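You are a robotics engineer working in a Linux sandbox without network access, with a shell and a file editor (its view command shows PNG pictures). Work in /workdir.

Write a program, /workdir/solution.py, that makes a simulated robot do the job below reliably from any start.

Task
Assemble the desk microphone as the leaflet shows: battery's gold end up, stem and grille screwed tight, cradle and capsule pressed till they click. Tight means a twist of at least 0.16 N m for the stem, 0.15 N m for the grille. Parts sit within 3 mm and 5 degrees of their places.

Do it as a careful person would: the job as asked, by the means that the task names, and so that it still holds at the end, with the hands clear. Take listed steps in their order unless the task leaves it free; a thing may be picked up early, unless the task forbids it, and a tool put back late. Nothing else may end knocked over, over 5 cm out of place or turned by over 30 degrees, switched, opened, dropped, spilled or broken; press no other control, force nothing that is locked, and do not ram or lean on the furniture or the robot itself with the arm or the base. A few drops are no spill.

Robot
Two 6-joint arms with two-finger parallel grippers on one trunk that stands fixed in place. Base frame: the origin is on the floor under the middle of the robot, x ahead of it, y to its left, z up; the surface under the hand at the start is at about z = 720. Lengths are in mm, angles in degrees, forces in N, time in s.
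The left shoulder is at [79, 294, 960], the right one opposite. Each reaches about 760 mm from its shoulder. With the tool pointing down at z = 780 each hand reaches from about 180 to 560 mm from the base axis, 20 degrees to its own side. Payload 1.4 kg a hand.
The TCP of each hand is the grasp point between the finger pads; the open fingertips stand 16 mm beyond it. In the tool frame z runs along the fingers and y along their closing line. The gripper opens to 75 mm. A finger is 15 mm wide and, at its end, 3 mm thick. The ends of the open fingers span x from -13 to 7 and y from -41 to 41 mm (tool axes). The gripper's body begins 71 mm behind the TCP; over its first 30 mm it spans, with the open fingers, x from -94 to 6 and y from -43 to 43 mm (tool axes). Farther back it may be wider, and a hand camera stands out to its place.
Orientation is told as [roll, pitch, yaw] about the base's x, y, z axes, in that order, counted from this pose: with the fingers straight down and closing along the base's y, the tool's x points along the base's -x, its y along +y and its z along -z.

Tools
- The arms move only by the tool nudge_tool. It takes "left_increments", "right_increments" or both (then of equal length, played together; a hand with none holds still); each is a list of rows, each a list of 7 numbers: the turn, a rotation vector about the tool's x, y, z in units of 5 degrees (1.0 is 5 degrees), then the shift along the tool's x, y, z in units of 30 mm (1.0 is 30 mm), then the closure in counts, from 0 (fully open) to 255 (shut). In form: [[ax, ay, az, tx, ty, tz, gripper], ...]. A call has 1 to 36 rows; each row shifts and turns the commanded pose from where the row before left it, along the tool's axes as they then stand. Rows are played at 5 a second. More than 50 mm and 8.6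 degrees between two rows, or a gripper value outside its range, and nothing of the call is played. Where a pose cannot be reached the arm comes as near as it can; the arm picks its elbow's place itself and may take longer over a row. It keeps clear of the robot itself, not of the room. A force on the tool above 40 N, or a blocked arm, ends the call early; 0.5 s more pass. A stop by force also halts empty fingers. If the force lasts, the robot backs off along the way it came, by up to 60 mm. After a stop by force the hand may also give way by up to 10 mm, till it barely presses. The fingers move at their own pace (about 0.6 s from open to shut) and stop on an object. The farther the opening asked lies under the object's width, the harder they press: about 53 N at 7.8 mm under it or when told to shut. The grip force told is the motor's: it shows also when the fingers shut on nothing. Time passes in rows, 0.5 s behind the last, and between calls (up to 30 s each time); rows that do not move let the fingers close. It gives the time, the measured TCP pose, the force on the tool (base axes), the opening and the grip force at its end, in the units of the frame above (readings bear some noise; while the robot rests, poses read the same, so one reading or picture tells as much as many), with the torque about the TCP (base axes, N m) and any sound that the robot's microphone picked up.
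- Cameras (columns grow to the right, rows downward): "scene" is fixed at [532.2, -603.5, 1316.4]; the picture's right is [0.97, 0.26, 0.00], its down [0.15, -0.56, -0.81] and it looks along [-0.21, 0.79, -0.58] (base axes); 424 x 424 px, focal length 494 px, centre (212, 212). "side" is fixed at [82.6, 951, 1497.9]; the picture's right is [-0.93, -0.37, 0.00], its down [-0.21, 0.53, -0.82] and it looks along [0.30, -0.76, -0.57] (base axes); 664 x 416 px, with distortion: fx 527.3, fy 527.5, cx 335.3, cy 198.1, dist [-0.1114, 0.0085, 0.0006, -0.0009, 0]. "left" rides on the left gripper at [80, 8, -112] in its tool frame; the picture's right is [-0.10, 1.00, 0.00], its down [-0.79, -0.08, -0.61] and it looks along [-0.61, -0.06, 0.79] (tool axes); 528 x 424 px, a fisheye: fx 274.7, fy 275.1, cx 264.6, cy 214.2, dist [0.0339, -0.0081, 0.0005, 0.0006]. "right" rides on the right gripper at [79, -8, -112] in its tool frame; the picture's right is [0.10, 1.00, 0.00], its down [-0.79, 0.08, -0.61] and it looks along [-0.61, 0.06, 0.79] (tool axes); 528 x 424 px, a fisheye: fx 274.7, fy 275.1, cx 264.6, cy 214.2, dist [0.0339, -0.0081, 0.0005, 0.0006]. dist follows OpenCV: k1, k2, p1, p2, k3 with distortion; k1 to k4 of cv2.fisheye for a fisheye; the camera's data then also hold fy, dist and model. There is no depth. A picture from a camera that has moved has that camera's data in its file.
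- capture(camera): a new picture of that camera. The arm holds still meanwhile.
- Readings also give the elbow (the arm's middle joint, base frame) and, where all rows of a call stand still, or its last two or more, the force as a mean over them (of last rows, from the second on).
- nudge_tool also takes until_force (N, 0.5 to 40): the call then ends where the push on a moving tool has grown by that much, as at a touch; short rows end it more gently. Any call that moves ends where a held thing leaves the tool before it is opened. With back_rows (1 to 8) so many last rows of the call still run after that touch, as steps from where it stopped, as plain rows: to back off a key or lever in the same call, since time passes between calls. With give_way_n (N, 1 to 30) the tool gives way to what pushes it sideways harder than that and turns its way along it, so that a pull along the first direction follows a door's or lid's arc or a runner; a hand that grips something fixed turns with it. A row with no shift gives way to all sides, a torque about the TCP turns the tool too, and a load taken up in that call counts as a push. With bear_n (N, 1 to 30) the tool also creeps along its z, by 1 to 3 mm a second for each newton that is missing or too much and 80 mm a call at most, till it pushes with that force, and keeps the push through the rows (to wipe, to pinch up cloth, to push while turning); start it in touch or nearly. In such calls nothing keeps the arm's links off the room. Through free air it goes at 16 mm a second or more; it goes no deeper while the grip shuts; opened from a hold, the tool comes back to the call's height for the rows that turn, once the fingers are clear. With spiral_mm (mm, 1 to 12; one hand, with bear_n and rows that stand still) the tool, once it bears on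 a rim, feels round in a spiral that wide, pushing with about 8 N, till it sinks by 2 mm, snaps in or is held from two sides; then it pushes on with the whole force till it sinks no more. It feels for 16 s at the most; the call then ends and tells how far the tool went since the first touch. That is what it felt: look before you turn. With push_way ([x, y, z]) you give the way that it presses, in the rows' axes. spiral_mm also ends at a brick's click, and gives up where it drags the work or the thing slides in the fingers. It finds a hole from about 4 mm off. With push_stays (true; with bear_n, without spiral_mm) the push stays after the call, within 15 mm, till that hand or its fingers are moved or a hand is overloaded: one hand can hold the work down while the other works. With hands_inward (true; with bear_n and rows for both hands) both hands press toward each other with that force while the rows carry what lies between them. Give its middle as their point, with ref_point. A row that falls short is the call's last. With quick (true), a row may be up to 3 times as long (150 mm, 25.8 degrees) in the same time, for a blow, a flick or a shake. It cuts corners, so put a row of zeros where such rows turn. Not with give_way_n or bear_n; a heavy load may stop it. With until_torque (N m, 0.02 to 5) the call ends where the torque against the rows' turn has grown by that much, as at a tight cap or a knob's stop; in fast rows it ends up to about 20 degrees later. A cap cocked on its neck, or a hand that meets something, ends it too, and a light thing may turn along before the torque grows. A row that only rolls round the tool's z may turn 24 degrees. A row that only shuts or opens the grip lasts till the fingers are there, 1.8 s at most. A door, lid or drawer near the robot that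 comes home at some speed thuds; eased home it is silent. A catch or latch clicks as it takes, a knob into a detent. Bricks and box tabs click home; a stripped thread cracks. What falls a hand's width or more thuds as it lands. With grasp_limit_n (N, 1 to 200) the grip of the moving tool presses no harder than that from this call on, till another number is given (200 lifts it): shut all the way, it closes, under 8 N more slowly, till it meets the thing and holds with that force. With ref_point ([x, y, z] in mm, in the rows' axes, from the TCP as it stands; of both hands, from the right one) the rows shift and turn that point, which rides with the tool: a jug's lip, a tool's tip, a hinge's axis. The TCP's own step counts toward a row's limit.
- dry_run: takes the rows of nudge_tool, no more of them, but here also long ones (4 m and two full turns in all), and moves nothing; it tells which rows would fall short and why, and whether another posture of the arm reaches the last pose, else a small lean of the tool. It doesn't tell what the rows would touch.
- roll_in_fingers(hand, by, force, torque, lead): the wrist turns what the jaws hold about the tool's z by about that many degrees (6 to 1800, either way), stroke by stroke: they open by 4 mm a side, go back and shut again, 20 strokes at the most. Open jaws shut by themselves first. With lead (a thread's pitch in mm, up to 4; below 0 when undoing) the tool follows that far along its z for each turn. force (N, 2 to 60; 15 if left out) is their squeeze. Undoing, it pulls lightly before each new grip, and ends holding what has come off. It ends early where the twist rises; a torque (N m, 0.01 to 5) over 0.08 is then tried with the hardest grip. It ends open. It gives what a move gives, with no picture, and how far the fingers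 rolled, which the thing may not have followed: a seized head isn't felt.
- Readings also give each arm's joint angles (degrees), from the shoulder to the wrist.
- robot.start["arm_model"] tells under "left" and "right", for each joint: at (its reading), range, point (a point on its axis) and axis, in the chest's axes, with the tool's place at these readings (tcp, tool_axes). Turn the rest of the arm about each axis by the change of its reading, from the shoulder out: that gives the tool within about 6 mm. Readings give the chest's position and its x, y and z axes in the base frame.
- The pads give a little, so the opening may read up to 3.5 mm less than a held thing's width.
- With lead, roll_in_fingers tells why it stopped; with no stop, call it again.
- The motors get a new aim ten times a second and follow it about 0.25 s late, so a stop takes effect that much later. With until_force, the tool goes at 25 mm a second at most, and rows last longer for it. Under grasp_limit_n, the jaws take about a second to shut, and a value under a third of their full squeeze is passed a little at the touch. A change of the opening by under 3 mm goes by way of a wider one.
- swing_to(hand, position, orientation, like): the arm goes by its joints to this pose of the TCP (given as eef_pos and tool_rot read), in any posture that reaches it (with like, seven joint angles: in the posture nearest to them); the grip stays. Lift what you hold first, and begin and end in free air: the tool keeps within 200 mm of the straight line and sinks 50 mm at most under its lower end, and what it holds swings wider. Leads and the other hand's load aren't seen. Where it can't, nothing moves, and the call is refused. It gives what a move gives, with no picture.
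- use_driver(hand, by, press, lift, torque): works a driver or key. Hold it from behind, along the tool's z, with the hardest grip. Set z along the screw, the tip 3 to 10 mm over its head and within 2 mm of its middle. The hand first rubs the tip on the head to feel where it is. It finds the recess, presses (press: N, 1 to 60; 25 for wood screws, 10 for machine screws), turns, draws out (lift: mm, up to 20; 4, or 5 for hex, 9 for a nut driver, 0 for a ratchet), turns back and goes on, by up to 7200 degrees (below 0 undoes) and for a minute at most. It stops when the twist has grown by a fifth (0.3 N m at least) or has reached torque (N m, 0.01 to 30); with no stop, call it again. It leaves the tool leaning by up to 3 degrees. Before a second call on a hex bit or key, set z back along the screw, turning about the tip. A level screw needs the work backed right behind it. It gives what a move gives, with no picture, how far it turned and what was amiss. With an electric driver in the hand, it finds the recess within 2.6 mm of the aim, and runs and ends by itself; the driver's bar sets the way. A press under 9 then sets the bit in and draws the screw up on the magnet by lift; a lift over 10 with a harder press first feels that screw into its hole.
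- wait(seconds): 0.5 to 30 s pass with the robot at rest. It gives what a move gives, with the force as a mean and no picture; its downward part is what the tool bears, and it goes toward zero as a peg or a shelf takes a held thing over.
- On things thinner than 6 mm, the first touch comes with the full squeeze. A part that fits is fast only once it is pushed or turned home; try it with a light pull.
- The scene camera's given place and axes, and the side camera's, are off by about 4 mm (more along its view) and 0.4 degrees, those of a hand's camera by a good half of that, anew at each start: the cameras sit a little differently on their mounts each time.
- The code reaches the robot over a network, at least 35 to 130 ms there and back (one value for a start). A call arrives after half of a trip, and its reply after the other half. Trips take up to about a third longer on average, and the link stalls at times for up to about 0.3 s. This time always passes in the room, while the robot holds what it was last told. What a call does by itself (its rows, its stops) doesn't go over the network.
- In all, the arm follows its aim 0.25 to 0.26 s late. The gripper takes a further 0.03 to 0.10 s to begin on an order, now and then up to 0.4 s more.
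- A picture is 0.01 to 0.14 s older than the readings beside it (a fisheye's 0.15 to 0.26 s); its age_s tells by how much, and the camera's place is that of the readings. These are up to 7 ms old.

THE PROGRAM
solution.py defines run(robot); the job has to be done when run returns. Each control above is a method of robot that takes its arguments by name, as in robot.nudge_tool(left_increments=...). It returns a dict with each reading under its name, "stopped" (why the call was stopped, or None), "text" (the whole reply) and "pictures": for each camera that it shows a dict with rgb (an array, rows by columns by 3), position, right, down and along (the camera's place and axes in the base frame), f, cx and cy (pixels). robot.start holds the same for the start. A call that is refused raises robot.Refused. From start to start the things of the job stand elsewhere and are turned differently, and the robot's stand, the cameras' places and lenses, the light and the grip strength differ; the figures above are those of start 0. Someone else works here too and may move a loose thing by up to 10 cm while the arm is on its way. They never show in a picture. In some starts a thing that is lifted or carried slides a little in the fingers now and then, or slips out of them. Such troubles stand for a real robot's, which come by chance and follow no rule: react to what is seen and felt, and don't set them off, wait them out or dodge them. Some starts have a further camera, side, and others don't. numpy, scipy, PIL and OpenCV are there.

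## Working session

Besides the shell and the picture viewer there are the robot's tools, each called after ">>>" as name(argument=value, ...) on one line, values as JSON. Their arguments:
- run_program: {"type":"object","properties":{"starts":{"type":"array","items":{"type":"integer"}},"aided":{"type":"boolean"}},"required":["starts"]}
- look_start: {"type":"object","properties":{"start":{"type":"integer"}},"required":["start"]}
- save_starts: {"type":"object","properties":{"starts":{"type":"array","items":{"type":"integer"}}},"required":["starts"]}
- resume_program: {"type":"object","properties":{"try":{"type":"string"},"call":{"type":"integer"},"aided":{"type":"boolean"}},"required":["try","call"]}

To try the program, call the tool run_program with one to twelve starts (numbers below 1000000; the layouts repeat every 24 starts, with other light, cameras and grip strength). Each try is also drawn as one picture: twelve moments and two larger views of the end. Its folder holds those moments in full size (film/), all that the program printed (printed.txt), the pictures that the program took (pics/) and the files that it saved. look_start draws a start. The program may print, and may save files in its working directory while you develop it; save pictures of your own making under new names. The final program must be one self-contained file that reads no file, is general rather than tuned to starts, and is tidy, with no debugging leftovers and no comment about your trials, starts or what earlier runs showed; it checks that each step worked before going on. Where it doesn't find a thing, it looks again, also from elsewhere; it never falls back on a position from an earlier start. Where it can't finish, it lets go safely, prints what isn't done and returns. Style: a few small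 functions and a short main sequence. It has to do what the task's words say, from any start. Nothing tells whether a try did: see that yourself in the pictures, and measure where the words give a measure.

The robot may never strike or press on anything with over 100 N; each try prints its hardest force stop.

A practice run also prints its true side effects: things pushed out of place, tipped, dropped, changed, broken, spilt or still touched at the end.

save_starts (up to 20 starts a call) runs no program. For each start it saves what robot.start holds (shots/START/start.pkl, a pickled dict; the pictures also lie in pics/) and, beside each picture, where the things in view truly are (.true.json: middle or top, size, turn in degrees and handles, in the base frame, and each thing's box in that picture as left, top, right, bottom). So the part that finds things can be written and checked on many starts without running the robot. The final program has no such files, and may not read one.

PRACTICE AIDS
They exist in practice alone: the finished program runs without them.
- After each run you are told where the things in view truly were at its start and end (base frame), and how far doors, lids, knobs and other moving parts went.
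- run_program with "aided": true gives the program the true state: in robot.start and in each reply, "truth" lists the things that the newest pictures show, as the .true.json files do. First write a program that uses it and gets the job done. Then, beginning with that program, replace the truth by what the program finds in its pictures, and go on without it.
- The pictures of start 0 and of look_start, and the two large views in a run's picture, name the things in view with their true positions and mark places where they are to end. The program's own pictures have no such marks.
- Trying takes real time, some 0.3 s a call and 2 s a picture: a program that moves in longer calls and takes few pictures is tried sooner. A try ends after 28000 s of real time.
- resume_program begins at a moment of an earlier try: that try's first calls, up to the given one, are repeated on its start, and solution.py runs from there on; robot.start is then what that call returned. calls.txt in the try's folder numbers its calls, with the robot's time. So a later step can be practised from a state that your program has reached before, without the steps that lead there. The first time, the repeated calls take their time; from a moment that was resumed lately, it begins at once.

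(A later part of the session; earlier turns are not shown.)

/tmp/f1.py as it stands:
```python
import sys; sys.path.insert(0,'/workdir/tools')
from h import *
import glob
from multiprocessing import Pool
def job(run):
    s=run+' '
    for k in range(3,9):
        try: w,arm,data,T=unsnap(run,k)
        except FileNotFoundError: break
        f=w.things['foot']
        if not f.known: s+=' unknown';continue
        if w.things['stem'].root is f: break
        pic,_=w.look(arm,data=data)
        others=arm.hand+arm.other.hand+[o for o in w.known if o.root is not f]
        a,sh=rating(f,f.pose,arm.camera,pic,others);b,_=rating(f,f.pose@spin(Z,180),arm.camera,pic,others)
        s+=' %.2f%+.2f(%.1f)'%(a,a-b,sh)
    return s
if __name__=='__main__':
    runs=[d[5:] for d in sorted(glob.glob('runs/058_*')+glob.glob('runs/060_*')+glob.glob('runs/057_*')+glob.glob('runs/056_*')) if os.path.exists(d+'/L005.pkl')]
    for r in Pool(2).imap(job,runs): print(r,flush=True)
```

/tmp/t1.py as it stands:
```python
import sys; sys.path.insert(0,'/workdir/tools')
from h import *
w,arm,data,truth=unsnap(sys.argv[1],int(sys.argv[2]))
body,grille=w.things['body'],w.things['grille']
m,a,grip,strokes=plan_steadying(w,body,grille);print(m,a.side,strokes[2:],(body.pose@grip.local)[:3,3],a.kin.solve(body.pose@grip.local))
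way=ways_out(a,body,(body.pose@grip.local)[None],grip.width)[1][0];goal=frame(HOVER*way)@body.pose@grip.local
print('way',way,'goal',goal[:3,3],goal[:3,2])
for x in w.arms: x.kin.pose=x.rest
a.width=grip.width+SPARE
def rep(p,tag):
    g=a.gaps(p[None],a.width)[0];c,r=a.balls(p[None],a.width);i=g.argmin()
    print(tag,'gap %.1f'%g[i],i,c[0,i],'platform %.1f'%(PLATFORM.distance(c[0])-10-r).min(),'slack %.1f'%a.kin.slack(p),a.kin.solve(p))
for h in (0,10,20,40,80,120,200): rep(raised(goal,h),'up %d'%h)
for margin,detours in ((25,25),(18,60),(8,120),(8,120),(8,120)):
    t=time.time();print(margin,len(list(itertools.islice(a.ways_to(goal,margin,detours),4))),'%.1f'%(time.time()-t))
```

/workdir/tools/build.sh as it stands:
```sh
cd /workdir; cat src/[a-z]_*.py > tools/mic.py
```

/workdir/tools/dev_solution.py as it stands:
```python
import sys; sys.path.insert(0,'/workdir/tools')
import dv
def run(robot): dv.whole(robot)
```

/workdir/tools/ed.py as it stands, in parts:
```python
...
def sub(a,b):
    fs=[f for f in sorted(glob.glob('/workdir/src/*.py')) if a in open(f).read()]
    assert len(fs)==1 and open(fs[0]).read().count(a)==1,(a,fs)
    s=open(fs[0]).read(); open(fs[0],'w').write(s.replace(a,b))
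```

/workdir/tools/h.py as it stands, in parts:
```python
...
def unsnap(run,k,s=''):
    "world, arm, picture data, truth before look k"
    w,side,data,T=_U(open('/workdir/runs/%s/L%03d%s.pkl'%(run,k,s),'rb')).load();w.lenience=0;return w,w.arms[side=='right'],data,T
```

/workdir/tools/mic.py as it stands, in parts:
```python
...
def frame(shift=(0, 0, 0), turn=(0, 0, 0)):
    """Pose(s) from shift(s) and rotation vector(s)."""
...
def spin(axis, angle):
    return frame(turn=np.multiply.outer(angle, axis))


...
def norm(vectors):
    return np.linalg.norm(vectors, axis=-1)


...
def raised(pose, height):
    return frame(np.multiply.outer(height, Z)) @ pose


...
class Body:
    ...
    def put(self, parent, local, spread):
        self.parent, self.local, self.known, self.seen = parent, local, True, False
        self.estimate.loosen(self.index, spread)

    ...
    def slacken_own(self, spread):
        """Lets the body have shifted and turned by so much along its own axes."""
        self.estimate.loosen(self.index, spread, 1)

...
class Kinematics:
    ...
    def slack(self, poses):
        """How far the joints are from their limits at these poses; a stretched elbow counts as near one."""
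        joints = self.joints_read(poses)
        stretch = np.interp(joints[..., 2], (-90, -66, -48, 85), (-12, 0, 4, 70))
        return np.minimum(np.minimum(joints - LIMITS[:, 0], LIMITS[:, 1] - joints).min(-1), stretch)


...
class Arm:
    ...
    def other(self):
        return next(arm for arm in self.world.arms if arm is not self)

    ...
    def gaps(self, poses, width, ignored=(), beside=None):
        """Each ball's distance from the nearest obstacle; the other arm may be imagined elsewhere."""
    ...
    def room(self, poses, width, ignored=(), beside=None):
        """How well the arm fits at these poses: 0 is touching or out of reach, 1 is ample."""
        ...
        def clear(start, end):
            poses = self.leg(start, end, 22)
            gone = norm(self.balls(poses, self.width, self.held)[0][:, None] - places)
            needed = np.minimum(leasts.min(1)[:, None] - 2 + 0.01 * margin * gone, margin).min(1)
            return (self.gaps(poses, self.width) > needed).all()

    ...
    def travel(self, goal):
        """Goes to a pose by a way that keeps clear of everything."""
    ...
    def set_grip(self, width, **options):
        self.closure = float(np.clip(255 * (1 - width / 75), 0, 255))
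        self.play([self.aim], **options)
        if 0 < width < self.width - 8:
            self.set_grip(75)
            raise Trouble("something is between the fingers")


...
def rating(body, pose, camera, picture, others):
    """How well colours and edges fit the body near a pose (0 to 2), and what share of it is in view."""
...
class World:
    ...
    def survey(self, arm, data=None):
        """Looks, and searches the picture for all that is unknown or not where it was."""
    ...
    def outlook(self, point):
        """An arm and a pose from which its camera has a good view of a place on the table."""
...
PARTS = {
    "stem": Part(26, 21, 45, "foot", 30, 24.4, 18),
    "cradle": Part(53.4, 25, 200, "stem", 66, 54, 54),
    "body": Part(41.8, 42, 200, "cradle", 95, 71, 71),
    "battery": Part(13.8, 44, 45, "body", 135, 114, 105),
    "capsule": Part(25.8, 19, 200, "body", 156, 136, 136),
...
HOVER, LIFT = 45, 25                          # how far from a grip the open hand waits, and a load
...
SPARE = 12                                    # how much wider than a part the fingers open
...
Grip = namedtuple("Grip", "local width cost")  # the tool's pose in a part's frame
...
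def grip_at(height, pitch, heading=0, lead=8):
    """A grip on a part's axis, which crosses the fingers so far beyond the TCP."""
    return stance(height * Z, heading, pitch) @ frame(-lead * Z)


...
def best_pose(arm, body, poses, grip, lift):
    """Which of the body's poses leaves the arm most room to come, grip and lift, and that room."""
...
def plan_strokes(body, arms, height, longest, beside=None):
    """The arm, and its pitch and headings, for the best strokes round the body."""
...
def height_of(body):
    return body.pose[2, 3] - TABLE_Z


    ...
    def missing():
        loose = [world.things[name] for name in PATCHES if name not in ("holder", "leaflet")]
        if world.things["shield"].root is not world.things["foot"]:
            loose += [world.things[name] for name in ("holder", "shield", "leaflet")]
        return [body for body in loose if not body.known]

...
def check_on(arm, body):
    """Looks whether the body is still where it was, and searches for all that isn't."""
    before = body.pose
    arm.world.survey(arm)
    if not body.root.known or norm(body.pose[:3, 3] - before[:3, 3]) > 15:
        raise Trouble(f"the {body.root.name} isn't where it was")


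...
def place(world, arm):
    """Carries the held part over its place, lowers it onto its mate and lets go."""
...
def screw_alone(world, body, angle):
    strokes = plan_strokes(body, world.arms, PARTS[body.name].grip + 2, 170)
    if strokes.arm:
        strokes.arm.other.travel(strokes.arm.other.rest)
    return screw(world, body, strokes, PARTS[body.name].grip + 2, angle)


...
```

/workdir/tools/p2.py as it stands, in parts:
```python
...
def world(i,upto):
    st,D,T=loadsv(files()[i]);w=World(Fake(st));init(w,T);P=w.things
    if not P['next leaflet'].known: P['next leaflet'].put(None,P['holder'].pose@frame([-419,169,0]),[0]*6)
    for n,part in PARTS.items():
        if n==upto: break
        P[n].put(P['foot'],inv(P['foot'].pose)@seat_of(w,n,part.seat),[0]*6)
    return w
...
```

```bash
cd /workdir; sed -i "s/unsnap(run,k)/unsnap(run,k,'s'*(k==3))/" /tmp/f1.py; tools/py /tmp/f1.py 2>&1 | tail -22
```

```text
058_start100  1.68+0.58(1.0) 1.54+0.18(0.5) 1.51+0.16(0.3) 1.58+0.19(0.3) 1.31+0.43(0.7) 1.43+0.43(0.7)
058_start101  1.44+0.26(1.0) 1.67+0.56(1.0) 1.67+0.58(1.0) 0.00+0.00(0.0) 1.43+0.00(0.3) 1.42+0.00(0.3)
058_start103  1.43+0.29(0.3) 1.42+0.24(0.5) 1.35+0.02(0.3) 1.37+0.01(0.2) 1.43+0.09(0.9) 1.47+0.18(0.9)
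058_start105  unknown 0.00+0.00(0.0) 0.00+0.00(0.0) 0.00+0.00(0.0) 1.57+0.39(1.0) 1.51+0.46(1.0)
058_start106  1.74+0.49(0.6) 1.60+0.51(1.0) 1.39-0.00(0.2) 1.70+0.59(1.0) 1.66+0.57(1.0) 1.61+0.52(1.0)
058_start107  unknown 1.43+0.30(0.6) 1.58+0.59(0.7) 1.59+0.54(1.0) 1.68+0.57(1.0) 1.68+0.59(1.0)
058_start108  unknown 1.60+0.60(0.9) 1.46+0.49(0.7) 1.56+0.55(1.0) 1.66+0.65(1.0) 1.62+0.57(0.9)
058_start110  1.52+0.25(0.9) 1.66+0.48(1.0) 1.60+0.41(0.9) 1.68+0.37(0.3) 1.67+0.21(0.3) 1.58+0.45(0.7)
058_start96  1.64+0.53(1.0) 1.72+0.58(1.0) 1.66+0.57(1.0) 1.65+0.52(0.8) 1.71+0.57(1.0) 1.52+0.24(0.3)
058_start97  unknown 1.55+0.48(0.9) 1.44+0.01(0.2) 1.70+0.61(1.0) 1.56+0.46(0.9) 1.63+0.48(1.0)
058_start98  unknown 1.14+0.29(0.9) 1.14+0.31(0.9) 1.50+0.52(0.9) 1.62+0.62(1.0) 1.58+0.49(1.0)
058_start99  1.64+0.60(1.0) 1.42+0.01(0.1) 1.42+0.00(0.1) 0.00+0.00(0.1) 1.70+0.28(0.8) 1.68+0.28(0.9)
060_start112  1.69+0.62(1.0) 1.55+0.45(0.8) 1.67+0.58(1.0) 1.70+0.51(0.6) 1.58+0.43(1.0) 1.43+0.20(0.3)
060_start114  1.30+0.45(0.8) 1.29+0.47(0.7) 1.21+0.17(0.5) 1.71+0.66(1.0) 1.73+0.65(1.0) 1.73+0.54(1.0)
060_start116  unknown 1.57+0.45(0.6) 1.59+0.54(0.4) 1.61+0.53(0.4) 1.46+0.25(0.8) 1.38+0.34(0.8)
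060_start117  1.68+0.66(1.0) 1.57+0.51(0.7) 1.68+0.42(0.9) 1.73+0.60(1.0) 1.54+0.47(0.3) 1.29+0.00(0.1)
060_start118  1.62+0.54(0.9) 1.52+0.46(1.0) 1.65+0.62(0.9) 1.69+0.57(1.0) 1.58+0.54(0.7) 1.67+0.66(1.0)
060_start119  1.60+0.20(0.4) 1.55+0.32(0.4) 1.50+0.22(0.4) 1.28+0.25(0.8) 1.31+0.24(0.7) 1.36+0.27(0.7)
```

```bash
cd /workdir; cat tools/ed.py; cat > /tmp/e1.py <<'E'
import sys; sys.path.insert(0,'/workdir/tools')
from ed import sub
sub('f_world','''        if present > needed - 0.15:
            return
''','''        if present > needed - 0.15 or any(rider.seen > 0.5 for rider in riders):
            return
''')
sub('f_world','''            body.put(None, pose, body.freedom * (50, 50, 0, 0, 0, 20))
''','''            twin = pose @ spin(Z, 180)                      # the foot looks much alike both ways round
            if body.known and twin[0, :2] @ body.pose[0, :2] > 0 and (riders or rating(body, twin, *view)[0] > best - 0.15):
                pose = twin
            body.put(None, pose, body.freedom * (50, 50, 0, 0, 0, 20))
''')
sub('d_move','''            return [end] + [via for via in poses[self.kin.slack(poses) > 4] if clear(end, via)]
''','''            poses = np.vstack([poses, *(raised(end, height)[None] for height in np.linspace(200, 60, detours // 12))])
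            return [end] + [via for via in poses[self.kin.slack(poses) > 4] if clear(end, via)]
''')
sub('f_world','''    def outlook(self, point):
        """An arm and a pose from which its camera has a good view of a place on the table."""''','''    def outlook(self, point, slant):
        """An arm and a pose, at about such a pitch, from which its camera has a good view of a place."""''')
sub('f_world','abs(pitches - 15) / 150','abs(pitches - slant) / 150')
sub('h_job','''def find(world, needed):''','''def look_at(world, place, slant=15):
    arm, pose = world.outlook(place, slant)
    if arm:
        arm.other.travel(arm.other.rest)
        arm.travel(pose)
        world.survey(arm)


def find(world, needed):''')
sub('h_job','''            arm, pose = world.outlook(place) if missing() else (None, None)
            if arm:
                arm.other.travel(arm.other.rest)
                arm.travel(pose)
                world.survey(arm)
''','''            if missing():
                look_at(world, place)
''')
sub('h_job','''def screw_stem(world, stem):
    if not screw_alone(world, stem, 2600) or height_of(stem) > PARTS["stem"].seat + 2.5:
''','''def is_seated(world, body):
    """Whether a screwed part is right down; in doubt it is looked at from lower down."""
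    highest = PARTS[body.name].seat + 2.5
    if height_of(body) > highest:
        body.slacken_own((0.2, 0.2, 2, 0.2, 0.2, 0))
        look_at(world, body.pose[:3, 3], 50)
    return height_of(body) <= highest


def screw_stem(world, stem):
    if not (screw_alone(world, stem, 2600) and is_seated(world, stem)):
''')
sub('h_job','''    if not tight or height_of(grille) > PARTS["grille"].seat + 2.5:
''','''    if not (tight and is_seated(world, grille)):
''')
sub('h_job','for world.failures in range(12):','for world.failures in range(15):')
E
tools/py /tmp/e1.py && sh tools/build.sh && tools/py /tmp/t1.py 060_start119 96; tools/py /tmp/t1.py 058_start100 94
```

```text
import glob
def sub(a,b):
    fs=[f for f in sorted(glob.glob('/workdir/src/*.py')) if a in open(f).read()]
    assert len(fs)==1 and open(fs[0]).read().count(a)==1,(a,fs)
    s=open(fs[0]).read(); open(fs[0],'w').write(s.replace(a,b))
0.6254132109137652 right (0, np.int64(10), np.int64(-30)) [345.2 -17.8 827.7] [  64.2   30.9   38.  -107.2  -65.6  -49. ]
way [0. 0. 1.] goal [345.2 -17.8 872.7] [ 0.9 -0.2 -0.3]
up 0 gap 3.9 33 [349.5 -48.  876. ] platform 15.6 slack 21.6 [ 64.1  22.8  36.2 -97.4 -65.5 -48.8]
up 10 gap 3.9 33 [349.5 -48.  886. ] platform 15.6 slack 21.6 [ 64.   21.2  35.6 -95.2 -65.5 -48.8]
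up 20 gap 3.9 33 [349.5 -48.  896. ] platform 15.6 slack 21.6 [ 64.   19.6  34.9 -93.  -65.5 -48.7]
up 40 gap 8.4 26 [351.5 -48.  905.9] platform 16.5 slack 21.6 [ 64.   16.8  33.1 -88.5 -65.4 -48.6]
up 80 gap 37.7 110 [202.6  -1.8 906.7] platform 37.7 slack 21.7 [ 63.9  12.1  28.7 -79.5 -65.4 -48.4]
up 120 gap 71.4 110 [202.6  -1.8 946.7] platform 71.4 slack 21.8 [ 63.8   8.7  22.9 -70.5 -65.3 -48.2]
up 200 gap 147.0 110 [ 202.6   -1.8 1026.7] platform 147.0 slack 21.9 [ 63.5   6.1   7.4 -52.8 -65.2 -47.8]
25 0 0.2
18 0 0.3
8 0 0.7
8 4 0.7
8 4 1.0Traceback (most recent call last):
  File "/tmp/e1.py", line 3, in <module>
    sub('f_world','''        if present > needed - 0.15:
    ~~~^^^^^^^^^^^^^^^^^^^^^^^^^^^^^^^^^^^^^^^^^^^^^^^^^
                return
                ^^^^^^
    ''','''        if present > needed - 0.15 or any(rider.seen > 0.5 for rider in riders):
    ^^^^^^^^^^^^^^^^^^^^^^^^^^^^^^^^^^^^^^^^^^^^^^^^^^^^^^^^^^^^^^^^^^^^^^^^^^^^^^^^^^^^^^^
                return
                ^^^^^^
    ''')
    ^^^^
TypeError: sub() takes 2 positional arguments but 3 were given
```

```bash
cd /workdir; sed -i -E "s/^sub\('[a-z]_[a-z]+',/sub(/" /tmp/e1.py; python - <<'E'
s=open('/tmp/e1.py').read()
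s=s.replace('''            twin = pose @ spin(Z, 180)                      # the foot looks much alike both ways round
            if body.known and twin[0, :2] @ body.pose[0, :2] > 0 and (riders or rating(body, twin, *view)[0] > best - 0.15):
                pose = twin
''','''            if body.name == "foot" and body.known and pose[:2, 0] @ body.pose[:2, 0] < 0:
                twin = pose @ spin(Z, 180)                  # partly hidden, it looks alike both ways round
                pose = twin if riders or rating(body, twin, *view)[0] > best - 0.15 else pose
''')
open('/tmp/e1.py','w').write(s)
E
tools/py /tmp/e1.py && sh tools/build.sh && tools/py /tmp/t1.py 060_start119 96 | tail -5; tools/py /tmp/t1.py 058_start100 94 | tail -5
```

```text
25 0 0.1
18 0 0.2
8 4 0.6
8 4 0.5
8 0 0.7
25 0 0.2
18 0 0.4
8 0 0.7
8 4 0.7
8 4 0.7
```

```bash
cd /workdir; cat > /tmp/t2.py <<'E'
import sys; sys.path.insert(0,'/workdir/tools')
from h import *
w,arm,data,truth=unsnap(sys.argv[1],int(sys.argv[2]))
body,grille=w.things['body'],w.things['grille'];axis=frame(body.pose[:3,3]);print(axis[:3,3])
for a,heading in itertools.product(w.arms,range(-100,101,10)):
    grip=Grip(grip_at(33,72,heading,11),41.8,0);room=best_pose(a,body,axis[None],grip,0)[1]
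    if room>.1:
        tools=(axis@grip.local)[None];back,across=-tools[:,:3,2],tools[:,:3,1];up=Z-across*across[:,2:];ways=np.array([back,back+up,up]);ways/=norm(ways)[...,None]
        poses=frame(np.multiply.outer((HOVER/2,HOVER),ways))@tools
        r=a.room(poses,41.8+SPARE,[body],(a.other.rest,75)).min(0).ravel();r0=a.room(poses[1],0,[body],(a.other.rest,75)).ravel()
        s=plan_strokes(grille,[a.other],33,45,(axis@grip.local,grip.width))
        print(a.side,heading,'%.2f'%room,r*100,r0*100,'%.2f'%s.merit)
E
tools/py /tmp/t2.py 060_start119 96; tools/py /tmp/t2.py 058_start100 94
```

```text
[351.4   3.2 791.3]
left -90 0.16 [-41.2 -25.1  16.5] [ -25.3  -29.1 -347.8] 0.87
left -80 0.50 [50.4 49.8 45. ] [  65.4  -28.1 -347.8] 0.87
left -70 0.58 [100.   96.9  45.1] [ 100.   -26.2 -347.9] 0.87
left -60 0.56 [68.8 92.2 46.3] [  70.4  -24.4 -347.9] 0.76
left -50 0.54 [45.5 81.3 47.4] [  45.5  -22.8 -348. ] 0.65
left -40 0.55 [26.9 68.7 48.6] [  26.9  -21.7 -348. ] 0.51
left -30 0.50 [-34.3  12.9  49.8] [ -34.3  -21.3 -348. ] 0.43
left -20 0.51 [-77.8 -26.6  51.1] [ -77.8  -26.6 -348.1] 0.58
left -10 0.38 [-102.3  -48.6   38.2] [-102.3  -48.6 -348.1] 0.87
left 0 0.36 [-107.   -52.5   35.6] [-107.   -52.5 -348.1] 1.06
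left 10 0.38 [-102.3  -48.6   38.2] [-102.3  -48.6 -348.1] 0.90
left 20 0.52 [-77.8 -26.6  51.6] [ -77.8  -26.6 -348.1] 0.76
left 30 0.31 [ 0.   0.  31.7] [   0.    0. -348.] 0.77
right -20 0.51 [-77.8 -26.6  51.1] [ -77.8  -26.6 -348.1] 1.63
right -10 0.38 [-102.3  -48.6   38.2] [-102.3  -48.6 -348.1] 1.63
right 0 0.36 [-107.   -52.5   35.6] [-107.   -52.5 -348.1] 1.63
right 10 0.38 [-102.3  -48.6   38.2] [-102.3  -48.6 -348.1] 0.91
right 20 0.52 [-77.8 -26.6  51.6] [ -77.8  -26.6 -348.1] 0.57
right 30 0.50 [-34.3  12.9  50.3] [ -34.3  -20.9 -348. ] 0.43
right 40 0.50 [26.9 68.7 48.8] [  26.9  -22.1 -348.1] 0.60
right 50 0.50 [60.1 85.5 47.6] [  60.1  -23.7 -348.1] 0.73
right 60 0.50 [75.7 97.  47.3] [  75.7  -25.6 -348.1] 0.72
right 70 0.51 [100.   89.   46.8] [ 100.   -26.2 -348.1] 0.72
right 80 0.51 [100.   89.2  46.5] [ 100.   -27.  -348.1] 0.71
right 90 0.52 [100.   89.5  46.3] [ 100.   -27.8 -348. ] 0.71
right 100 0.55 [100.   89.8  46.2] [ 100.   -29.1 -348. ] 0.81
[355.5 -19.6 791.3]
left -100 0.52 [78.5 90.7 50.1] [  78.5  -27.1 -349.7] 0.87
left -90 0.52 [100.   96.2  49.9] [ 100.   -26.6 -349.6] 0.87
left -80 0.53 [100.   98.5  50.9] [ 100.   -26.4 -349.4] 0.87
left -70 0.53 [100.   97.3  51.1] [ 100.   -26.8 -349.5] 0.81
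left -60 0.57 [88.4 91.7 50.4] [  88.4  -27.4 -349.6] 0.69
left -50 0.55 [68.2 87.2 50.3] [  68.2  -28.2 -349.7] 0.55
left -40 0.55 [40.7 82.5 51. ] [  40.7  -29.  -349.8] 0.38
left -30 0.52 [-20.5  26.7  51.5] [ -20.5  -28.5 -349.6] 0.36
left -20 0.52 [-64.  -12.8  51.9] [ -64.   -29.2 -349.4] 0.51
left -10 0.52 [-88.5 -34.8  51.8] [ -88.5  -34.8 -349.2] 0.69
left 0 0.49 [-93.2 -38.7  49.5] [ -93.2  -38.7 -348.9] 0.61
left 10 0.51 [-88.5 -34.8  50.7] [ -88.5  -34.8 -348.7] 0.49
left 20 0.50 [-64.  -12.8  49.9] [ -64.   -28.7 -348.4] 0.40
right -30 0.52 [ 0.  16.1 51.5] [   0.   -28.5 -349.6] 0.83
right -20 0.52 [-64.  -12.8  51.9] [ -64.   -29.2 -349.4] 1.09
right -10 0.52 [-88.5 -34.8  51.8] [ -88.5  -34.8 -349.2] 1.21
right 0 0.49 [-93.2 -38.7  49.5] [ -93.2  -38.7 -348.9] 1.19
right 10 0.51 [-88.5 -34.8  50.7] [ -88.5  -34.8 -348.7] 0.63
right 20 0.50 [-64.  -12.8  49.9] [ -64.   -28.7 -348.4] 0.48
right 30 0.49 [-20.5  26.7  49.1] [ -20.5  -29.2 -348.1] 0.39
right 40 0.56 [40.7 66.7 49. ] [  40.7  -29.7 -347.9] 0.59
right 50 0.53 [57.9 72.2 49.5] [  57.9  -30.4 -347.7] 0.68
right 60 0.52 [83.6 97.4 50. ] [  83.6  -29.8 -347.5] 0.69
right 70 0.52 [100.   97.9  50.4] [ 100.   -30.4 -347.1] 0.69
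right 80 0.52 [100.   98.   50.6] [ 100.   -29.8 -346.8] 0.78
right 90 0.52 [100.   91.6  50.5] [ 100.   -29.1 -346.5] 0.87
right 100 0.53 [100.   92.4  51. ] [ 100.   -28.5 -346.4] 0.87
```

```bash
cd /workdir; cat > /tmp/e2.py <<'E'
import sys; sys.path.insert(0,'/workdir/tools')
from ed import sub
sub('''    arm.set_grip(grip.width + SPARE)
    arm.travel(frame(HOVER * way) @ body.pose @ grip.local)
    check_on(arm, body)
    arm.grip, arm.retreat = grip, frame(HOVER * way) @ body.pose @ grip.local
''','''    astride = arm.gaps((frame(HOVER * way) @ body.pose @ grip.local)[None], 0, [body]).min() < -10
    hover = frame(HOVER * way * (2.3 if astride else 1))
    arm.set_grip(grip.width + SPARE)
    arm.travel(hover @ body.pose @ grip.local)
    check_on(arm, body)
    arm.grip, arm.retreat = grip, hover @ body.pose @ grip.local
''')
E
tools/py /tmp/e2.py; sh tools/build.sh; sed -i 's/goal=frame(HOVER\*way)/goal=frame(2.3*HOVER*way)/' /tmp/t1.py; tools/py /tmp/t1.py 060_start119 96 | tail -13; tools/py /tmp/t1.py 058_start100 94 | tail -5
```

```text
way [0. 0. 1.] goal [341.5   6.8 931.2] [ 0.9 -0.3 -0.3]
up 0 gap 20.8 26 [342.5 -24.1 924.3] platform 24.6 slack 14.5 [ 69.1  28.7   5.8 -37.7 -71.  -86.4]
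up 10 gap 30.5 110 [203.9  47.3 895.2] platform 30.5 slack 14.5 [ 69.1  27.9   4.5 -35.8 -71.  -86.3]
up 20 gap 37.4 110 [203.9  47.3 905.2] platform 37.4 slack 14.5 [ 69.1  27.2   3.2 -33.8 -71.  -86.2]
up 40 gap 53.2 110 [203.9  47.3 925.2] platform 53.2 slack 14.5 [ 69.   26.1   0.2 -29.9 -71.  -86.1]
up 80 gap 88.8 110 [203.9  47.3 965.2] platform 88.8 slack 14.6 [ 68.9  24.7  -7.  -21.6 -71.  -85.8]
up 120 gap 126.6 110 [ 203.9   47.3 1005.2] platform 126.6 slack 13.9 [ 68.8  24.8 -16.2 -12.8 -71.  -85.5]
up 200 gap 169.8 111 [ 210.    64.2 1085.2] platform 169.8 slack -8.0 [ 68.6  31.5 -45.4   9.2 -71.  -84.9]
25 4 0.1
18 4 0.1
8 4 0.3
8 4 0.3
8 4 0.3
25 4 0.2
18 4 0.4
8 4 0.7
8 4 0.9
8 4 1.0
```

```bash
cd /workdir; sh tools/build.sh; cp tools/dev_solution.py solution.py
```

```text
(no output)
```

>>> run_program(starts=[145,146,147,148,150,151,152,153,154,155,159,167], aided=true)

```text
start 145: the program ran to its end; ended at 1465 s after 1086 calls; force stops 0; side effects: none; picture: runs/062_start145/film.png
truly, at the start (base frame, mm): cast foot middle [543.0, 82.0, 735.0], turned -40.0 degrees; microphone body middle [414.0, 32.0, 755.0], turned -85.0 degrees; battery middle [456.0, -56.0, 745.0], turned -84.0 degrees; foam sleeve middle [730.0, -31.0, 736.0], turned -95.0 degrees; pop shield middle [431.0, 206.0, 812.0], turned -45.0 degrees; stem middle [406.0, 113.0, 744.0], turned 105.0 degrees; shock cradle middle [312.0, 143.0, 740.0], turned 151.0 degrees; capsule middle [562.0, -21.0, 736.0], turned 38.0 degrees; grille middle [631.0, -70.0, 743.0], turned 46.0 degrees; link plug middle [315.0, 336.0, 740.0], turned -45.0 degrees; camera bracket middle [193.0, 302.0, 725.0], turned -49.0 degrees; lock pin middle [271.0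, 385.0, 727.0], turned -45.0 degrees; lock pin middle [233.0, 424.0, 727.0], turned -45.0 degrees; leaflet middle [642.0, 232.0, 867.0], turned -45.0 degrees; leaflet middle [253.0, 621.0, 867.0], turned -45.0 degrees
truly, at the end (base frame, mm): cast foot middle [544.0, 82.0, 735.0], turned -42.0 degrees; microphone body middle [552.0, 91.0, 827.0], turned -70.0 degrees; battery middle [552.0, 91.0, 850.0], turned -77.0 degrees; foam sleeve middle [553.0, 91.0, 878.0], turned -136.0 degrees; pop shield middle [513.0, 47.0, 812.0], turned -42.0 degrees; stem middle [552.0, 91.0, 762.0], turned 123.0 degrees; shock cradle middle [552.0, 91.0, 795.0], turned -155.0 degrees; capsule middle [552.0, 91.0, 872.0], turned 33.0 degrees; grille middle [552.0, 91.0, 877.0], turned 77.0 degrees; lock pin middle [233.0, 424.0, 727.0], turned -45.0 degrees; lock pin middle [271.0, 385.0, 727.0], turned -45.0 degrees; leaflet middle [253.0, 621.0, 867.0], turned -45.0 degrees; link plug middle [315.0, 336.0, 740.0], turned -45.0 degrees; camera bracket middle [193.0, 302.0, 725.0], turned -49.0 degrees; gripper body middle [-33.0, 603.0, 753.0], turned -47.0 degrees; padded finger middle [2.0, 681.0, 758.0], turned -45.0 degrees

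start 146: the program ran to its end; ended at 1464 s after 976 calls; force stops 0; side effects: none; picture: runs/062_start146/film.png
truly, at the start (base frame, mm): cast foot middle [497.0, -2.0, 735.0], turned -73.0 degrees; microphone body middle [488.0, -136.0, 755.0], turned 68.0 degrees; battery middle [512.0, 154.0, 745.0], turned 121.0 degrees; foam sleeve middle [608.0, -117.0, 736.0], turned 104.0 degrees; pop shield middle [550.0, 141.0, 812.0], turned -90.0 degrees; stem middle [621.0, 105.0, 744.0], turned -16.0 degrees; shock cradle middle [421.0, 199.0, 740.0], turned 3.0 degrees; capsule middle [471.0, 102.0, 736.0], turned -112.0 degrees; grille middle [531.0, -211.0, 743.0], turned 154.0 degrees; camera bracket middle [450.0, 377.0, 725.0], turned -94.0 degrees; link plug middle [560.0, 315.0, 740.0], turned -90.0 degrees; lock pin middle [564.0, 380.0, 727.0], turned -90.0 degrees; thumb nut middle [411.0, 510.0, 733.0], turned -90.0 degrees; lock pin middle [564.0, 435.0, 727.0], turned -90.0 degrees
truly, at the end (base frame, mm): cast foot middle [495.0, -1.0, 735.0], turned -72.0 degrees; microphone body middle [506.0, 3.0, 827.0], turned -33.0 degrees; battery middle [506.0, 3.0, 850.0], turned -35.0 degrees; foam sleeve middle [506.0, 3.0, 878.0], turned -19.0 degrees; pop shield middle [450.0, -15.0, 812.0], turned -72.0 degrees; stem middle [506.0, 3.0, 762.0], turned 46.0 degrees; shock cradle middle [506.0, 3.0, 795.0], turned -13.0 degrees; capsule middle [506.0, 3.0, 872.0], turned 115.0 degrees; grille middle [506.0, 3.0, 877.0], turned 57.0 degrees; thumb nut middle [411.0, 510.0, 733.0], turned -90.0 degrees; camera bracket middle [450.0, 377.0, 725.0], turned -94.0 degrees; lock pin middle [564.0, 380.0, 727.0], turned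 -90.0 degrees; lock pin middle [564.0, 435.0, 727.0], turned -90.0 degrees; link plug middle [560.0, 315.0, 740.0], turned -90.0 degrees

start 147: the program ran to its end; ended at 1190 s after 838 calls; force stops 0; side effects: none; picture: runs/062_start147/film.png
truly, at the start (base frame, mm): cast foot middle [321.0, 86.0, 735.0], turned -125.0 degrees; microphone body middle [466.0, 136.0, 755.0], turned 37.0 degrees; battery middle [468.0, 0.0, 745.0], turned -169.0 degrees; foam sleeve middle [450.0, 266.0, 736.0], turned 176.0 degrees; pop shield middle [400.0, 241.0, 812.0], turned -90.0 degrees; stem middle [473.0, 55.0, 744.0], turned 79.0 degrees; shock cradle middle [276.0, 302.0, 740.0], turned -101.0 degrees; capsule middle [435.0, -55.0, 736.0], turned -72.0 degrees; grille middle [274.0, -56.0, 743.0], turned -167.0 degrees; link plug middle [410.0, 415.0, 740.0], turned -90.0 degrees; camera bracket middle [300.0, 477.0, 725.0], turned -94.0 degrees; leaflet middle [573.0, 80.0, 867.0], turned -90.0 degrees; lock pin middle [414.0, 480.0, 727.0], turned -90.0 degrees; lock pin middle [414.0, 535.0, 727.0], turned -90.0 degrees; thumb nut middle [261.0, 610.0, 733.0], turned -90.0 degrees
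truly, at the end (base frame, mm): cast foot middle [321.0, 85.0, 735.0], turned -124.0 degrees; microphone body middle [331.0, 78.0, 827.0], turned -155.0 degrees; battery middle [330.0, 78.0, 850.0], turned -84.0 degrees; foam sleeve middle [331.0, 78.0, 878.0], turned -116.0 degrees; pop shield middle [283.0, 111.0, 812.0], turned -125.0 degrees; stem middle [331.0, 79.0, 762.0], turned 14.0 degrees; shock cradle middle [331.0, 79.0, 795.0], turned 142.0 degrees; capsule middle [331.0, 78.0, 872.0], turned 95.0 degrees; grille middle [331.0, 78.0, 877.0], turned -150.0 degrees; camera bracket middle [300.0, 477.0, 725.0], turned -94.0 degrees; link plug middle [410.0, 415.0, 740.0], turned -90.0 degrees; lock pin middle [414.0, 480.0, 727.0], turned -90.0 degrees; thumb nut middle [261.0, 610.0, 733.0], turned -90.0 degrees; lock pin middle [414.0, 535.0, 727.0], turned -90.0 degrees; leaflet middle [569.0, 660.0, 867.0], turned -90.0 degrees

start 148: the program ran to its end; ended at 1217 s after 820 calls; force stops 0; side effects: none; picture: runs/062_start148/film.png
truly, at the start (base frame, mm): cast foot middle [352.0, -30.0, 735.0], turned -29.0 degrees; microphone body middle [305.0, -222.0, 755.0], turned 81.0 degrees; battery middle [456.0, -8.0, 745.0], turned 108.0 degrees; foam sleeve middle [476.0, -273.0, 736.0], turned 2.0 degrees; pop shield middle [450.0, 91.0, 812.0], turned -90.0 degrees; stem middle [491.0, -60.0, 744.0], turned -70.0 degrees; shock cradle middle [321.0, 153.0, 740.0], turned -48.0 degrees; capsule middle [390.0, -240.0, 736.0], turned -17.0 degrees; grille middle [476.0, -125.0, 743.0], turned -2.0 degrees; link plug middle [460.0, 265.0, 740.0], turned -90.0 degrees; camera bracket middle [350.0, 327.0, 725.0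], turned -94.0 degrees; lock pin middle [464.0, 330.0, 727.0], turned -90.0 degrees; leaflet middle [619.0, -40.0, 867.0], turned -90.0 degrees; lock pin middle [464.0, 385.0, 727.0], turned -90.0 degrees; thumb nut middle [311.0, 460.0, 733.0], turned -90.0 degrees
truly, at the end (base frame, mm): cast foot middle [352.0, -29.0, 735.0], turned -29.0 degrees; microphone body middle [357.0, -19.0, 827.0], turned 146.0 degrees; battery middle [357.0, -19.0, 850.0], turned -158.0 degrees; foam sleeve middle [357.0, -19.0, 878.0], turned 59.0 degrees; pop shield middle [329.0, -70.0, 812.0], turned -29.0 degrees; stem middle [357.0, -19.0, 762.0], turned 146.0 degrees; shock cradle middle [357.0, -19.0, 795.0], turned -65.0 degrees; capsule middle [357.0, -19.0, 872.0], turned 37.0 degrees; grille middle [357.0, -19.0, 877.0], turned 77.0 degrees; thumb nut middle [311.0, 460.0, 733.0], turned -90.0 degrees; camera bracket middle [350.0, 327.0, 725.0], turned -94.0 degrees; lock pin middle [464.0, 385.0, 727.0], turned -90.0 degrees; lock pin middle [464.0, 330.0, 727.0], turned -90.0 degrees; link plug middle [460.0, 265.0, 740.0], turned -90.0 degrees; spacer plate middle [321.0, 700.0, 726.0], turned -87.0 degrees; gripper body middle [403.0, 700.0, 753.0], turned -92.0 degrees

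start 150: the program ran to its end; ended at 1228 s after 877 calls; force stops 0; side effects: none; picture: runs/062_start150/film.png
truly, at the start (base frame, mm): cast foot middle [505.0, 59.0, 735.0], turned 91.0 degrees; microphone body middle [534.0, -93.0, 755.0], turned 0.0 degrees; battery middle [566.0, 268.0, 745.0], turned -93.0 degrees; foam sleeve middle [556.0, 192.0, 736.0], turned 73.0 degrees; pop shield middle [500.0, 191.0, 812.0], turned -90.0 degrees; stem middle [414.0, 314.0, 744.0], turned -88.0 degrees; shock cradle middle [386.0, 157.0, 740.0], turned 156.0 degrees; capsule middle [444.0, -50.0, 736.0], turned 177.0 degrees; grille middle [424.0, -132.0, 743.0], turned 59.0 degrees; link plug middle [510.0, 365.0, 740.0], turned -90.0 degrees; camera bracket middle [400.0, 427.0, 725.0], turned -94.0 degrees; lock pin middle [514.0, 430.0, 727.0], turned -90.0 degrees; lock pin middle [514.0, 485.0, 727.0], turned -90.0 degrees; leaflet middle [668.0, 57.0, 867.0], turned -88.0 degrees; thumb nut middle [361.0, 560.0, 733.0], turned -90.0 degrees
truly, at the end (base frame, mm): cast foot middle [505.0, 58.0, 735.0], turned 90.0 degrees; microphone body middle [494.0, 58.0, 827.0], turned -15.0 degrees; battery middle [494.0, 57.0, 850.0], turned -90.0 degrees; foam sleeve middle [494.0, 58.0, 878.0], turned -171.0 degrees; pop shield middle [552.0, 58.0, 812.0], turned -90.0 degrees; stem middle [494.0, 58.0, 762.0], turned -118.0 degrees; shock cradle middle [494.0, 58.0, 795.0], turned 165.0 degrees; capsule middle [494.0, 58.0, 872.0], turned -165.0 degrees; grille middle [494.0, 58.0, 877.0], turned 74.0 degrees; camera bracket middle [400.0, 427.0, 725.0], turned -94.0 degrees; thumb nut middle [361.0, 560.0, 733.0], turned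 -90.0 degrees; link plug middle [510.0, 365.0, 740.0], turned -90.0 degrees; lock pin middle [514.0, 430.0, 727.0], turned -90.0 degrees; lock pin middle [514.0, 485.0, 727.0], turned -90.0 degrees

start 151: the program ran to its end; ended at 1226 s after 810 calls; force stops 0; side effects: none; picture: runs/062_start151/film.png
truly, at the start (base frame, mm): cast foot middle [377.0, -58.0, 735.0], turned 75.0 degrees; microphone body middle [317.0, -217.0, 755.0], turned 174.0 degrees; battery middle [513.0, -189.0, 745.0], turned -162.0 degrees; foam sleeve middle [506.0, -272.0, 736.0], turned -179.0 degrees; pop shield middle [450.0, 91.0, 812.0], turned -90.0 degrees; stem middle [317.0, 44.0, 744.0], turned -148.0 degrees; shock cradle middle [330.0, 150.0, 740.0], turned -120.0 degrees; capsule middle [514.0, -107.0, 736.0], turned -11.0 degrees; grille middle [442.0, -254.0, 743.0], turned -159.0 degrees; link plug middle [460.0, 265.0, 740.0], turned -90.0 degrees; camera bracket middle [350.0, 327.0, 725.0], turned -94.0 degrees; leaflet middle [619.0, -40.0, 867.0], turned -90.0 degrees; lock pin middle [464.0, 330.0, 727.0], turned -90.0 degrees
truly, at the end (base frame, mm): cast foot middle [377.0, -58.0, 735.0], turned 75.0 degrees; microphone body middle [365.0, -56.0, 827.0], turned 36.0 degrees; battery middle [365.0, -56.0, 850.0], turned -94.0 degrees; foam sleeve middle [365.0, -56.0, 878.0], turned 95.0 degrees; pop shield middle [422.0, -71.0, 812.0], turned -106.0 degrees; stem middle [366.0, -55.0, 762.0], turned 107.0 degrees; shock cradle middle [366.0, -55.0, 795.0], turned 40.0 degrees; capsule middle [365.0, -56.0, 872.0], turned 46.0 degrees; grille middle [365.0, -56.0, 877.0], turned 99.0 degrees; thumb nut middle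 [311.0, 460.0, 733.0], turned -90.0 degrees; camera bracket middle [350.0, 327.0, 725.0], turned -94.0 degrees; lock pin middle [464.0, 385.0, 727.0], turned -90.0 degrees; lock pin middle [464.0, 330.0, 727.0], turned -90.0 degrees; link plug middle [460.0, 265.0, 740.0], turned -90.0 degrees; spacer plate middle [321.0, 700.0, 726.0], turned -87.0 degrees; gripper body middle [403.0, 700.0, 753.0], turned -92.0 degrees

start 152: the program ran to its end; ended at 1351 s after 965 calls; force stops 0; side effects: none; picture: runs/062_start152/film.png
truly, at the start (base frame, mm): cast foot middle [494.0, 84.0, 735.0], turned -45.0 degrees; microphone body middle [474.0, -62.0, 755.0], turned 80.0 degrees; battery middle [346.0, 68.0, 745.0], turned -74.0 degrees; foam sleeve middle [674.0, -70.0, 736.0], turned 160.0 degrees; pop shield middle [431.0, 206.0, 812.0], turned -45.0 degrees; stem middle [511.0, 216.0, 744.0], turned 114.0 degrees; shock cradle middle [362.0, 185.0, 740.0], turned 27.0 degrees; capsule middle [680.0, 28.0, 736.0], turned 91.0 degrees; grille middle [618.0, -18.0, 743.0], turned -74.0 degrees; link plug middle [315.0, 336.0, 740.0], turned -45.0 degrees; camera bracket middle [193.0, 302.0, 725.0], turned -49.0 degrees; lock pin middle [271.0, 385.0, 727.0], turned -45.0 degrees; leaflet middle [642.0, 232.0, 867.0], turned -45.0 degrees; lock pin middle [233.0, 424.0, 727.0], turned -45.0 degrees; leaflet middle [253.0, 621.0, 867.0], turned -45.0 degrees
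truly, at the end (base frame, mm): cast foot middle [495.0, 84.0, 735.0], turned -45.0 degrees; microphone body middle [504.0, 92.0, 827.0], turned -11.0 degrees; battery middle [503.0, 92.0, 850.0], turned -173.0 degrees; foam sleeve middle [503.0, 92.0, 878.0], turned 65.0 degrees; pop shield middle [463.0, 51.0, 812.0], turned -45.0 degrees; stem middle [503.0, 92.0, 762.0], turned 49.0 degrees; shock cradle middle [503.0, 92.0, 795.0], turned -18.0 degrees; capsule middle [504.0, 92.0, 872.0], turned 49.0 degrees; grille middle [504.0, 92.0, 877.0], turned -161.0 degrees; lock pin middle [233.0, 424.0, 727.0], turned -45.0 degrees; lock pin middle [271.0, 385.0, 727.0], turned -45.0 degrees; leaflet middle [253.0, 621.0, 867.0], turned -45.0 degrees; link plug middle [315.0, 336.0, 740.0], turned -45.0 degrees; camera bracket middle [193.0, 302.0, 725.0], turned -49.0 degrees; gripper body middle [-33.0, 603.0, 753.0], turned -47.0 degrees; padded finger middle [2.0, 681.0, 758.0], turned -45.0 degrees

start 153: the program ran to its end; ended at 1393 s after 964 calls; force stops 0; side effects: none; picture: runs/062_start153/film.png
truly, at the start (base frame, mm): cast foot middle [456.0, -80.0, 735.0], turned 119.0 degrees; microphone body middle [367.0, -228.0, 755.0], turned -82.0 degrees; battery middle [478.0, 51.0, 745.0], turned 138.0 degrees; foam sleeve middle [332.0, -37.0, 736.0], turned 123.0 degrees; pop shield middle [450.0, 41.0, 812.0], turned -90.0 degrees; stem middle [520.0, 226.0, 744.0], turned -85.0 degrees; shock cradle middle [351.0, 105.0, 740.0], turned -51.0 degrees; capsule middle [358.0, -350.0, 736.0], turned -179.0 degrees; grille middle [317.0, -137.0, 743.0], turned -49.0 degrees; link plug middle [460.0, 215.0, 740.0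], turned -90.0 degrees; camera bracket middle [350.0, 277.0, 725.0], turned -94.0 degrees; lock pin middle [464.0, 280.0, 727.0], turned -90.0 degrees; lock pin middle [464.0, 335.0, 727.0], turned -90.0 degrees; leaflet middle [617.0, -130.0, 867.0], turned -90.0 degrees; thumb nut middle [311.0, 410.0, 733.0], turned -90.0 degrees
truly, at the end (base frame, mm): cast foot middle [455.0, -78.0, 735.0], turned 119.0 degrees; microphone body middle [445.0, -84.0, 827.0], turned 124.0 degrees; battery middle [445.0, -85.0, 850.0], turned 178.0 degrees; foam sleeve middle [446.0, -84.0, 878.0], turned 36.0 degrees; pop shield middle [496.0, -56.0, 812.0], turned -61.0 degrees; stem middle [445.0, -84.0, 762.0], turned -107.0 degrees; shock cradle middle [445.0, -84.0, 795.0], turned -80.0 degrees; capsule middle [445.0, -84.0, 872.0], turned -167.0 degrees; grille middle [445.0, -84.0, 877.0], turned -150.0 degrees; thumb nut middle [311.0, 410.0, 733.0], turned -90.0 degrees; camera bracket middle [350.0, 277.0, 725.0], turned -94.0 degrees; lock pin middle [464.0, 335.0, 727.0], turned -90.0 degrees; lock pin middle [464.0, 280.0, 727.0], turned -90.0 degrees; spacer plate middle [321.0, 650.0, 726.0], turned -87.0 degrees; gripper body middle [403.0, 650.0, 753.0], turned -92.0 degrees; link plug middle [460.0, 215.0, 740.0], turned -90.0 degrees

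start 154: the program ran to its end; ended at 1324 s after 932 calls; force stops 0; side effects: none; picture: runs/062_start154/film.png
truly, at the start (base frame, mm): cast foot middle [534.0, 60.0, 735.0], turned -167.0 degrees; microphone body middle [496.0, -113.0, 755.0], turned 140.0 degrees; battery middle [393.0, 71.0, 745.0], turned -72.0 degrees; foam sleeve middle [422.0, -197.0, 736.0], turned -152.0 degrees; pop shield middle [550.0, 191.0, 812.0], turned -90.0 degrees; stem middle [423.0, 179.0, 744.0], turned -167.0 degrees; shock cradle middle [419.0, 9.0, 740.0], turned -160.0 degrees; capsule middle [384.0, 117.0, 736.0], turned 130.0 degrees; grille middle [605.0, -122.0, 743.0], turned -55.0 degrees; link plug middle [560.0, 365.0, 740.0], turned -90.0 degrees; camera bracket middle [450.0, 427.0, 725.0], turned -94.0 degrees; leaflet middle [723.0, 15.0, 867.0], turned -90.0 degrees
truly, at the end (base frame, mm): cast foot middle [538.0, 59.0, 735.0], turned -169.0 degrees; microphone body middle [540.0, 48.0, 827.0], turned 107.0 degrees; battery middle [540.0, 49.0, 850.0], turned -116.0 degrees; foam sleeve middle [541.0, 48.0, 878.0], turned -179.0 degrees; pop shield middle [529.0, 105.0, 812.0], turned -169.0 degrees; stem middle [540.0, 48.0, 762.0], turned -176.0 degrees; shock cradle middle [540.0, 48.0, 795.0], turned -153.0 degrees; capsule middle [540.0, 48.0, 872.0], turned 81.0 degrees; grille middle [540.0, 48.0, 877.0], turned -89.0 degrees; thumb nut middle [411.0, 560.0, 733.0], turned -90.0 degrees; camera bracket middle [450.0, 427.0, 725.0], turned -94.0 degrees; link plug middle [560.0, 365.0, 740.0], turned -90.0 degrees; lock pin middle [564.0, 430.0, 727.0], turned -90.0 degrees; lock pin middle [564.0, 485.0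, 727.0], turned -90.0 degrees

start 155: the program ran to its end; ended at 1257 s after 855 calls; force stops 0; side effects: none; picture: runs/062_start155/film.png
truly, at the start (base frame, mm): cast foot middle [462.0, 12.0, 735.0], turned 146.0 degrees; microphone body middle [491.0, -116.0, 755.0], turned 119.0 degrees; battery middle [424.0, 150.0, 745.0], turned 63.0 degrees; foam sleeve middle [416.0, -241.0, 736.0], turned -128.0 degrees; pop shield middle [550.0, 141.0, 812.0], turned -90.0 degrees; stem middle [433.0, 241.0, 744.0], turned -133.0 degrees; shock cradle middle [599.0, 55.0, 740.0], turned -132.0 degrees; capsule middle [610.0, -159.0, 736.0], turned 113.0 degrees; grille middle [494.0, -199.0, 743.0], turned 174.0 degrees; camera bracket middle [450.0, 377.0, 725.0], turned -94.0 degrees; link plug middle [560.0, 315.0, 740.0], turned -90.0 degrees; lock pin middle [564.0, 380.0, 727.0], turned -90.0 degrees; lock pin middle [564.0, 435.0, 727.0], turned -90.0 degrees; thumb nut middle [411.0, 510.0, 733.0], turned -90.0 degrees; leaflet middle [719.0, 10.0, 867.0], turned -90.0 degrees
truly, at the end (base frame, mm): cast foot middle [460.0, 11.0, 735.0], turned 145.0 degrees; microphone body middle [454.0, 2.0, 827.0], turned -45.0 degrees; battery middle [454.0, 2.0, 850.0], turned -119.0 degrees; foam sleeve middle [454.0, 2.0, 878.0], turned 79.0 degrees; pop shield middle [487.0, 49.0, 812.0], turned -35.0 degrees; stem middle [454.0, 2.0, 762.0], turned -162.0 degrees; shock cradle middle [454.0, 2.0, 795.0], turned -142.0 degrees; capsule middle [454.0, 2.0, 872.0], turned -31.0 degrees; grille middle [454.0, 2.0, 877.0], turned 25.0 degrees; thumb nut middle [411.0, 510.0, 733.0], turned -90.0 degrees; camera bracket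 middle [450.0, 377.0, 725.0], turned -94.0 degrees; lock pin middle [564.0, 380.0, 727.0], turned -90.0 degrees; lock pin middle [564.0, 435.0, 727.0], turned -90.0 degrees; link plug middle [560.0, 315.0, 740.0], turned -90.0 degrees

start 159: the program ran to its end; ended at 1251 s after 867 calls; force stops 0; side effects: none; picture: runs/062_start159/film.png
truly, at the start (base frame, mm): cast foot middle [509.0, 60.0, 735.0], turned -90.0 degrees; microphone body middle [432.0, -202.0, 755.0], turned 59.0 degrees; battery middle [384.0, 253.0, 745.0], turned 87.0 degrees; foam sleeve middle [467.0, 193.0, 736.0], turned -13.0 degrees; pop shield middle [550.0, 191.0, 812.0], turned -90.0 degrees; stem middle [656.0, 283.0, 744.0], turned -117.0 degrees; shock cradle middle [442.0, 275.0, 740.0], turned -83.0 degrees; capsule middle [406.0, 37.0, 736.0], turned -121.0 degrees; grille middle [438.0, -45.0, 743.0], turned 32.0 degrees; camera bracket middle [450.0, 427.0, 725.0], turned -94.0 degrees; link plug middle [560.0, 365.0, 740.0], turned -90.0 degrees; lock pin middle [564.0, 430.0, 727.0], turned -90.0 degrees; thumb nut middle [411.0, 560.0, 733.0], turned -90.0 degrees; lock pin middle [564.0, 485.0, 727.0], turned -90.0 degrees; leaflet middle [690.0, 9.0, 867.0], turned -98.0 degrees
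truly, at the end (base frame, mm): cast foot middle [510.0, 58.0, 735.0], turned -90.0 degrees; microphone body middle [522.0, 58.0, 827.0], turned 179.0 degrees; battery middle [522.0, 59.0, 850.0], turned 179.0 degrees; foam sleeve middle [521.0, 59.0, 878.0], turned 83.0 degrees; pop shield middle [464.0, 58.0, 812.0], turned -90.0 degrees; stem middle [522.0, 58.0, 762.0], turned -128.0 degrees; shock cradle middle [522.0, 58.0, 795.0], turned -108.0 degrees; grille middle [522.0, 58.0, 877.0], turned 163.0 degrees; thumb nut middle [411.0, 560.0, 733.0], turned -90.0 degrees; camera bracket middle [450.0, 427.0, 725.0], turned -94.0 degrees; link plug middle [560.0, 365.0, 740.0], turned -90.0 degrees; lock pin middle [564.0, 430.0, 727.0], turned -90.0 degrees; lock pin middle [564.0, 485.0, 727.0], turned -90.0 degrees

start 167: the program ran to its end; ended at 1129 s after 804 calls; force stops 0; side effects: none; picture: runs/062_start167/film.png
truly, at the start (base frame, mm): cast foot middle [367.0, 3.0, 735.0], turned 83.0 degrees; microphone body middle [319.0, 124.0, 755.0], turned -130.0 degrees; battery middle [298.0, -140.0, 745.0], turned -166.0 degrees; foam sleeve middle [250.0, -46.0, 736.0], turned 147.0 degrees; pop shield middle [400.0, 141.0, 812.0], turned -90.0 degrees; stem middle [253.0, -109.0, 744.0], turned -69.0 degrees; shock cradle middle [342.0, 223.0, 740.0], turned -11.0 degrees; capsule middle [478.0, 34.0, 736.0], turned 166.0 degrees; grille middle [370.0, -128.0, 743.0], turned 128.0 degrees; link plug middle [410.0, 315.0, 740.0], turned -90.0 degrees; camera bracket middle [300.0, 377.0, 725.0], turned -94.0 degrees; lock pin middle [414.0, 380.0, 727.0], turned -90.0 degrees; leaflet middle [572.0, -52.0, 867.0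], turned -91.0 degrees; lock pin middle [414.0, 435.0, 727.0], turned -90.0 degrees; thumb nut middle [261.0, 510.0, 733.0], turned -90.0 degrees; leaflet middle [569.0, 560.0, 867.0], turned -90.0 degrees
truly, at the end (base frame, mm): cast foot middle [367.0, 2.0, 735.0], turned 83.0 degrees; microphone body middle [355.0, 3.0, 827.0], turned 161.0 degrees; battery middle [355.0, 2.0, 850.0], turned -166.0 degrees; foam sleeve middle [355.0, 3.0, 878.0], turned 83.0 degrees; pop shield middle [413.0, -4.0, 812.0], turned -97.0 degrees; stem middle [356.0, 3.0, 762.0], turned -137.0 degrees; shock cradle middle [356.0, 3.0, 795.0], turned -107.0 degrees; capsule middle [355.0, 3.0, 872.0], turned 127.0 degrees; grille middle [355.0, 3.0, 877.0], turned 40.0 degrees; thumb nut middle [261.0, 510.0, 733.0], turned -90.0 degrees; camera bracket middle [300.0, 377.0, 725.0], turned -94.0 degrees; lock pin middle [414.0, 380.0, 727.0], turned -90.0 degrees; lock pin middle [414.0, 435.0, 727.0], turned -90.0 degrees; link plug middle [410.0, 315.0, 740.0], turned -90.0 degrees; leaflet middle [569.0, 560.0, 867.0], turned -90.0 degrees; spacer plate middle [271.0, 750.0, 726.0], turned -87.0 degrees
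```

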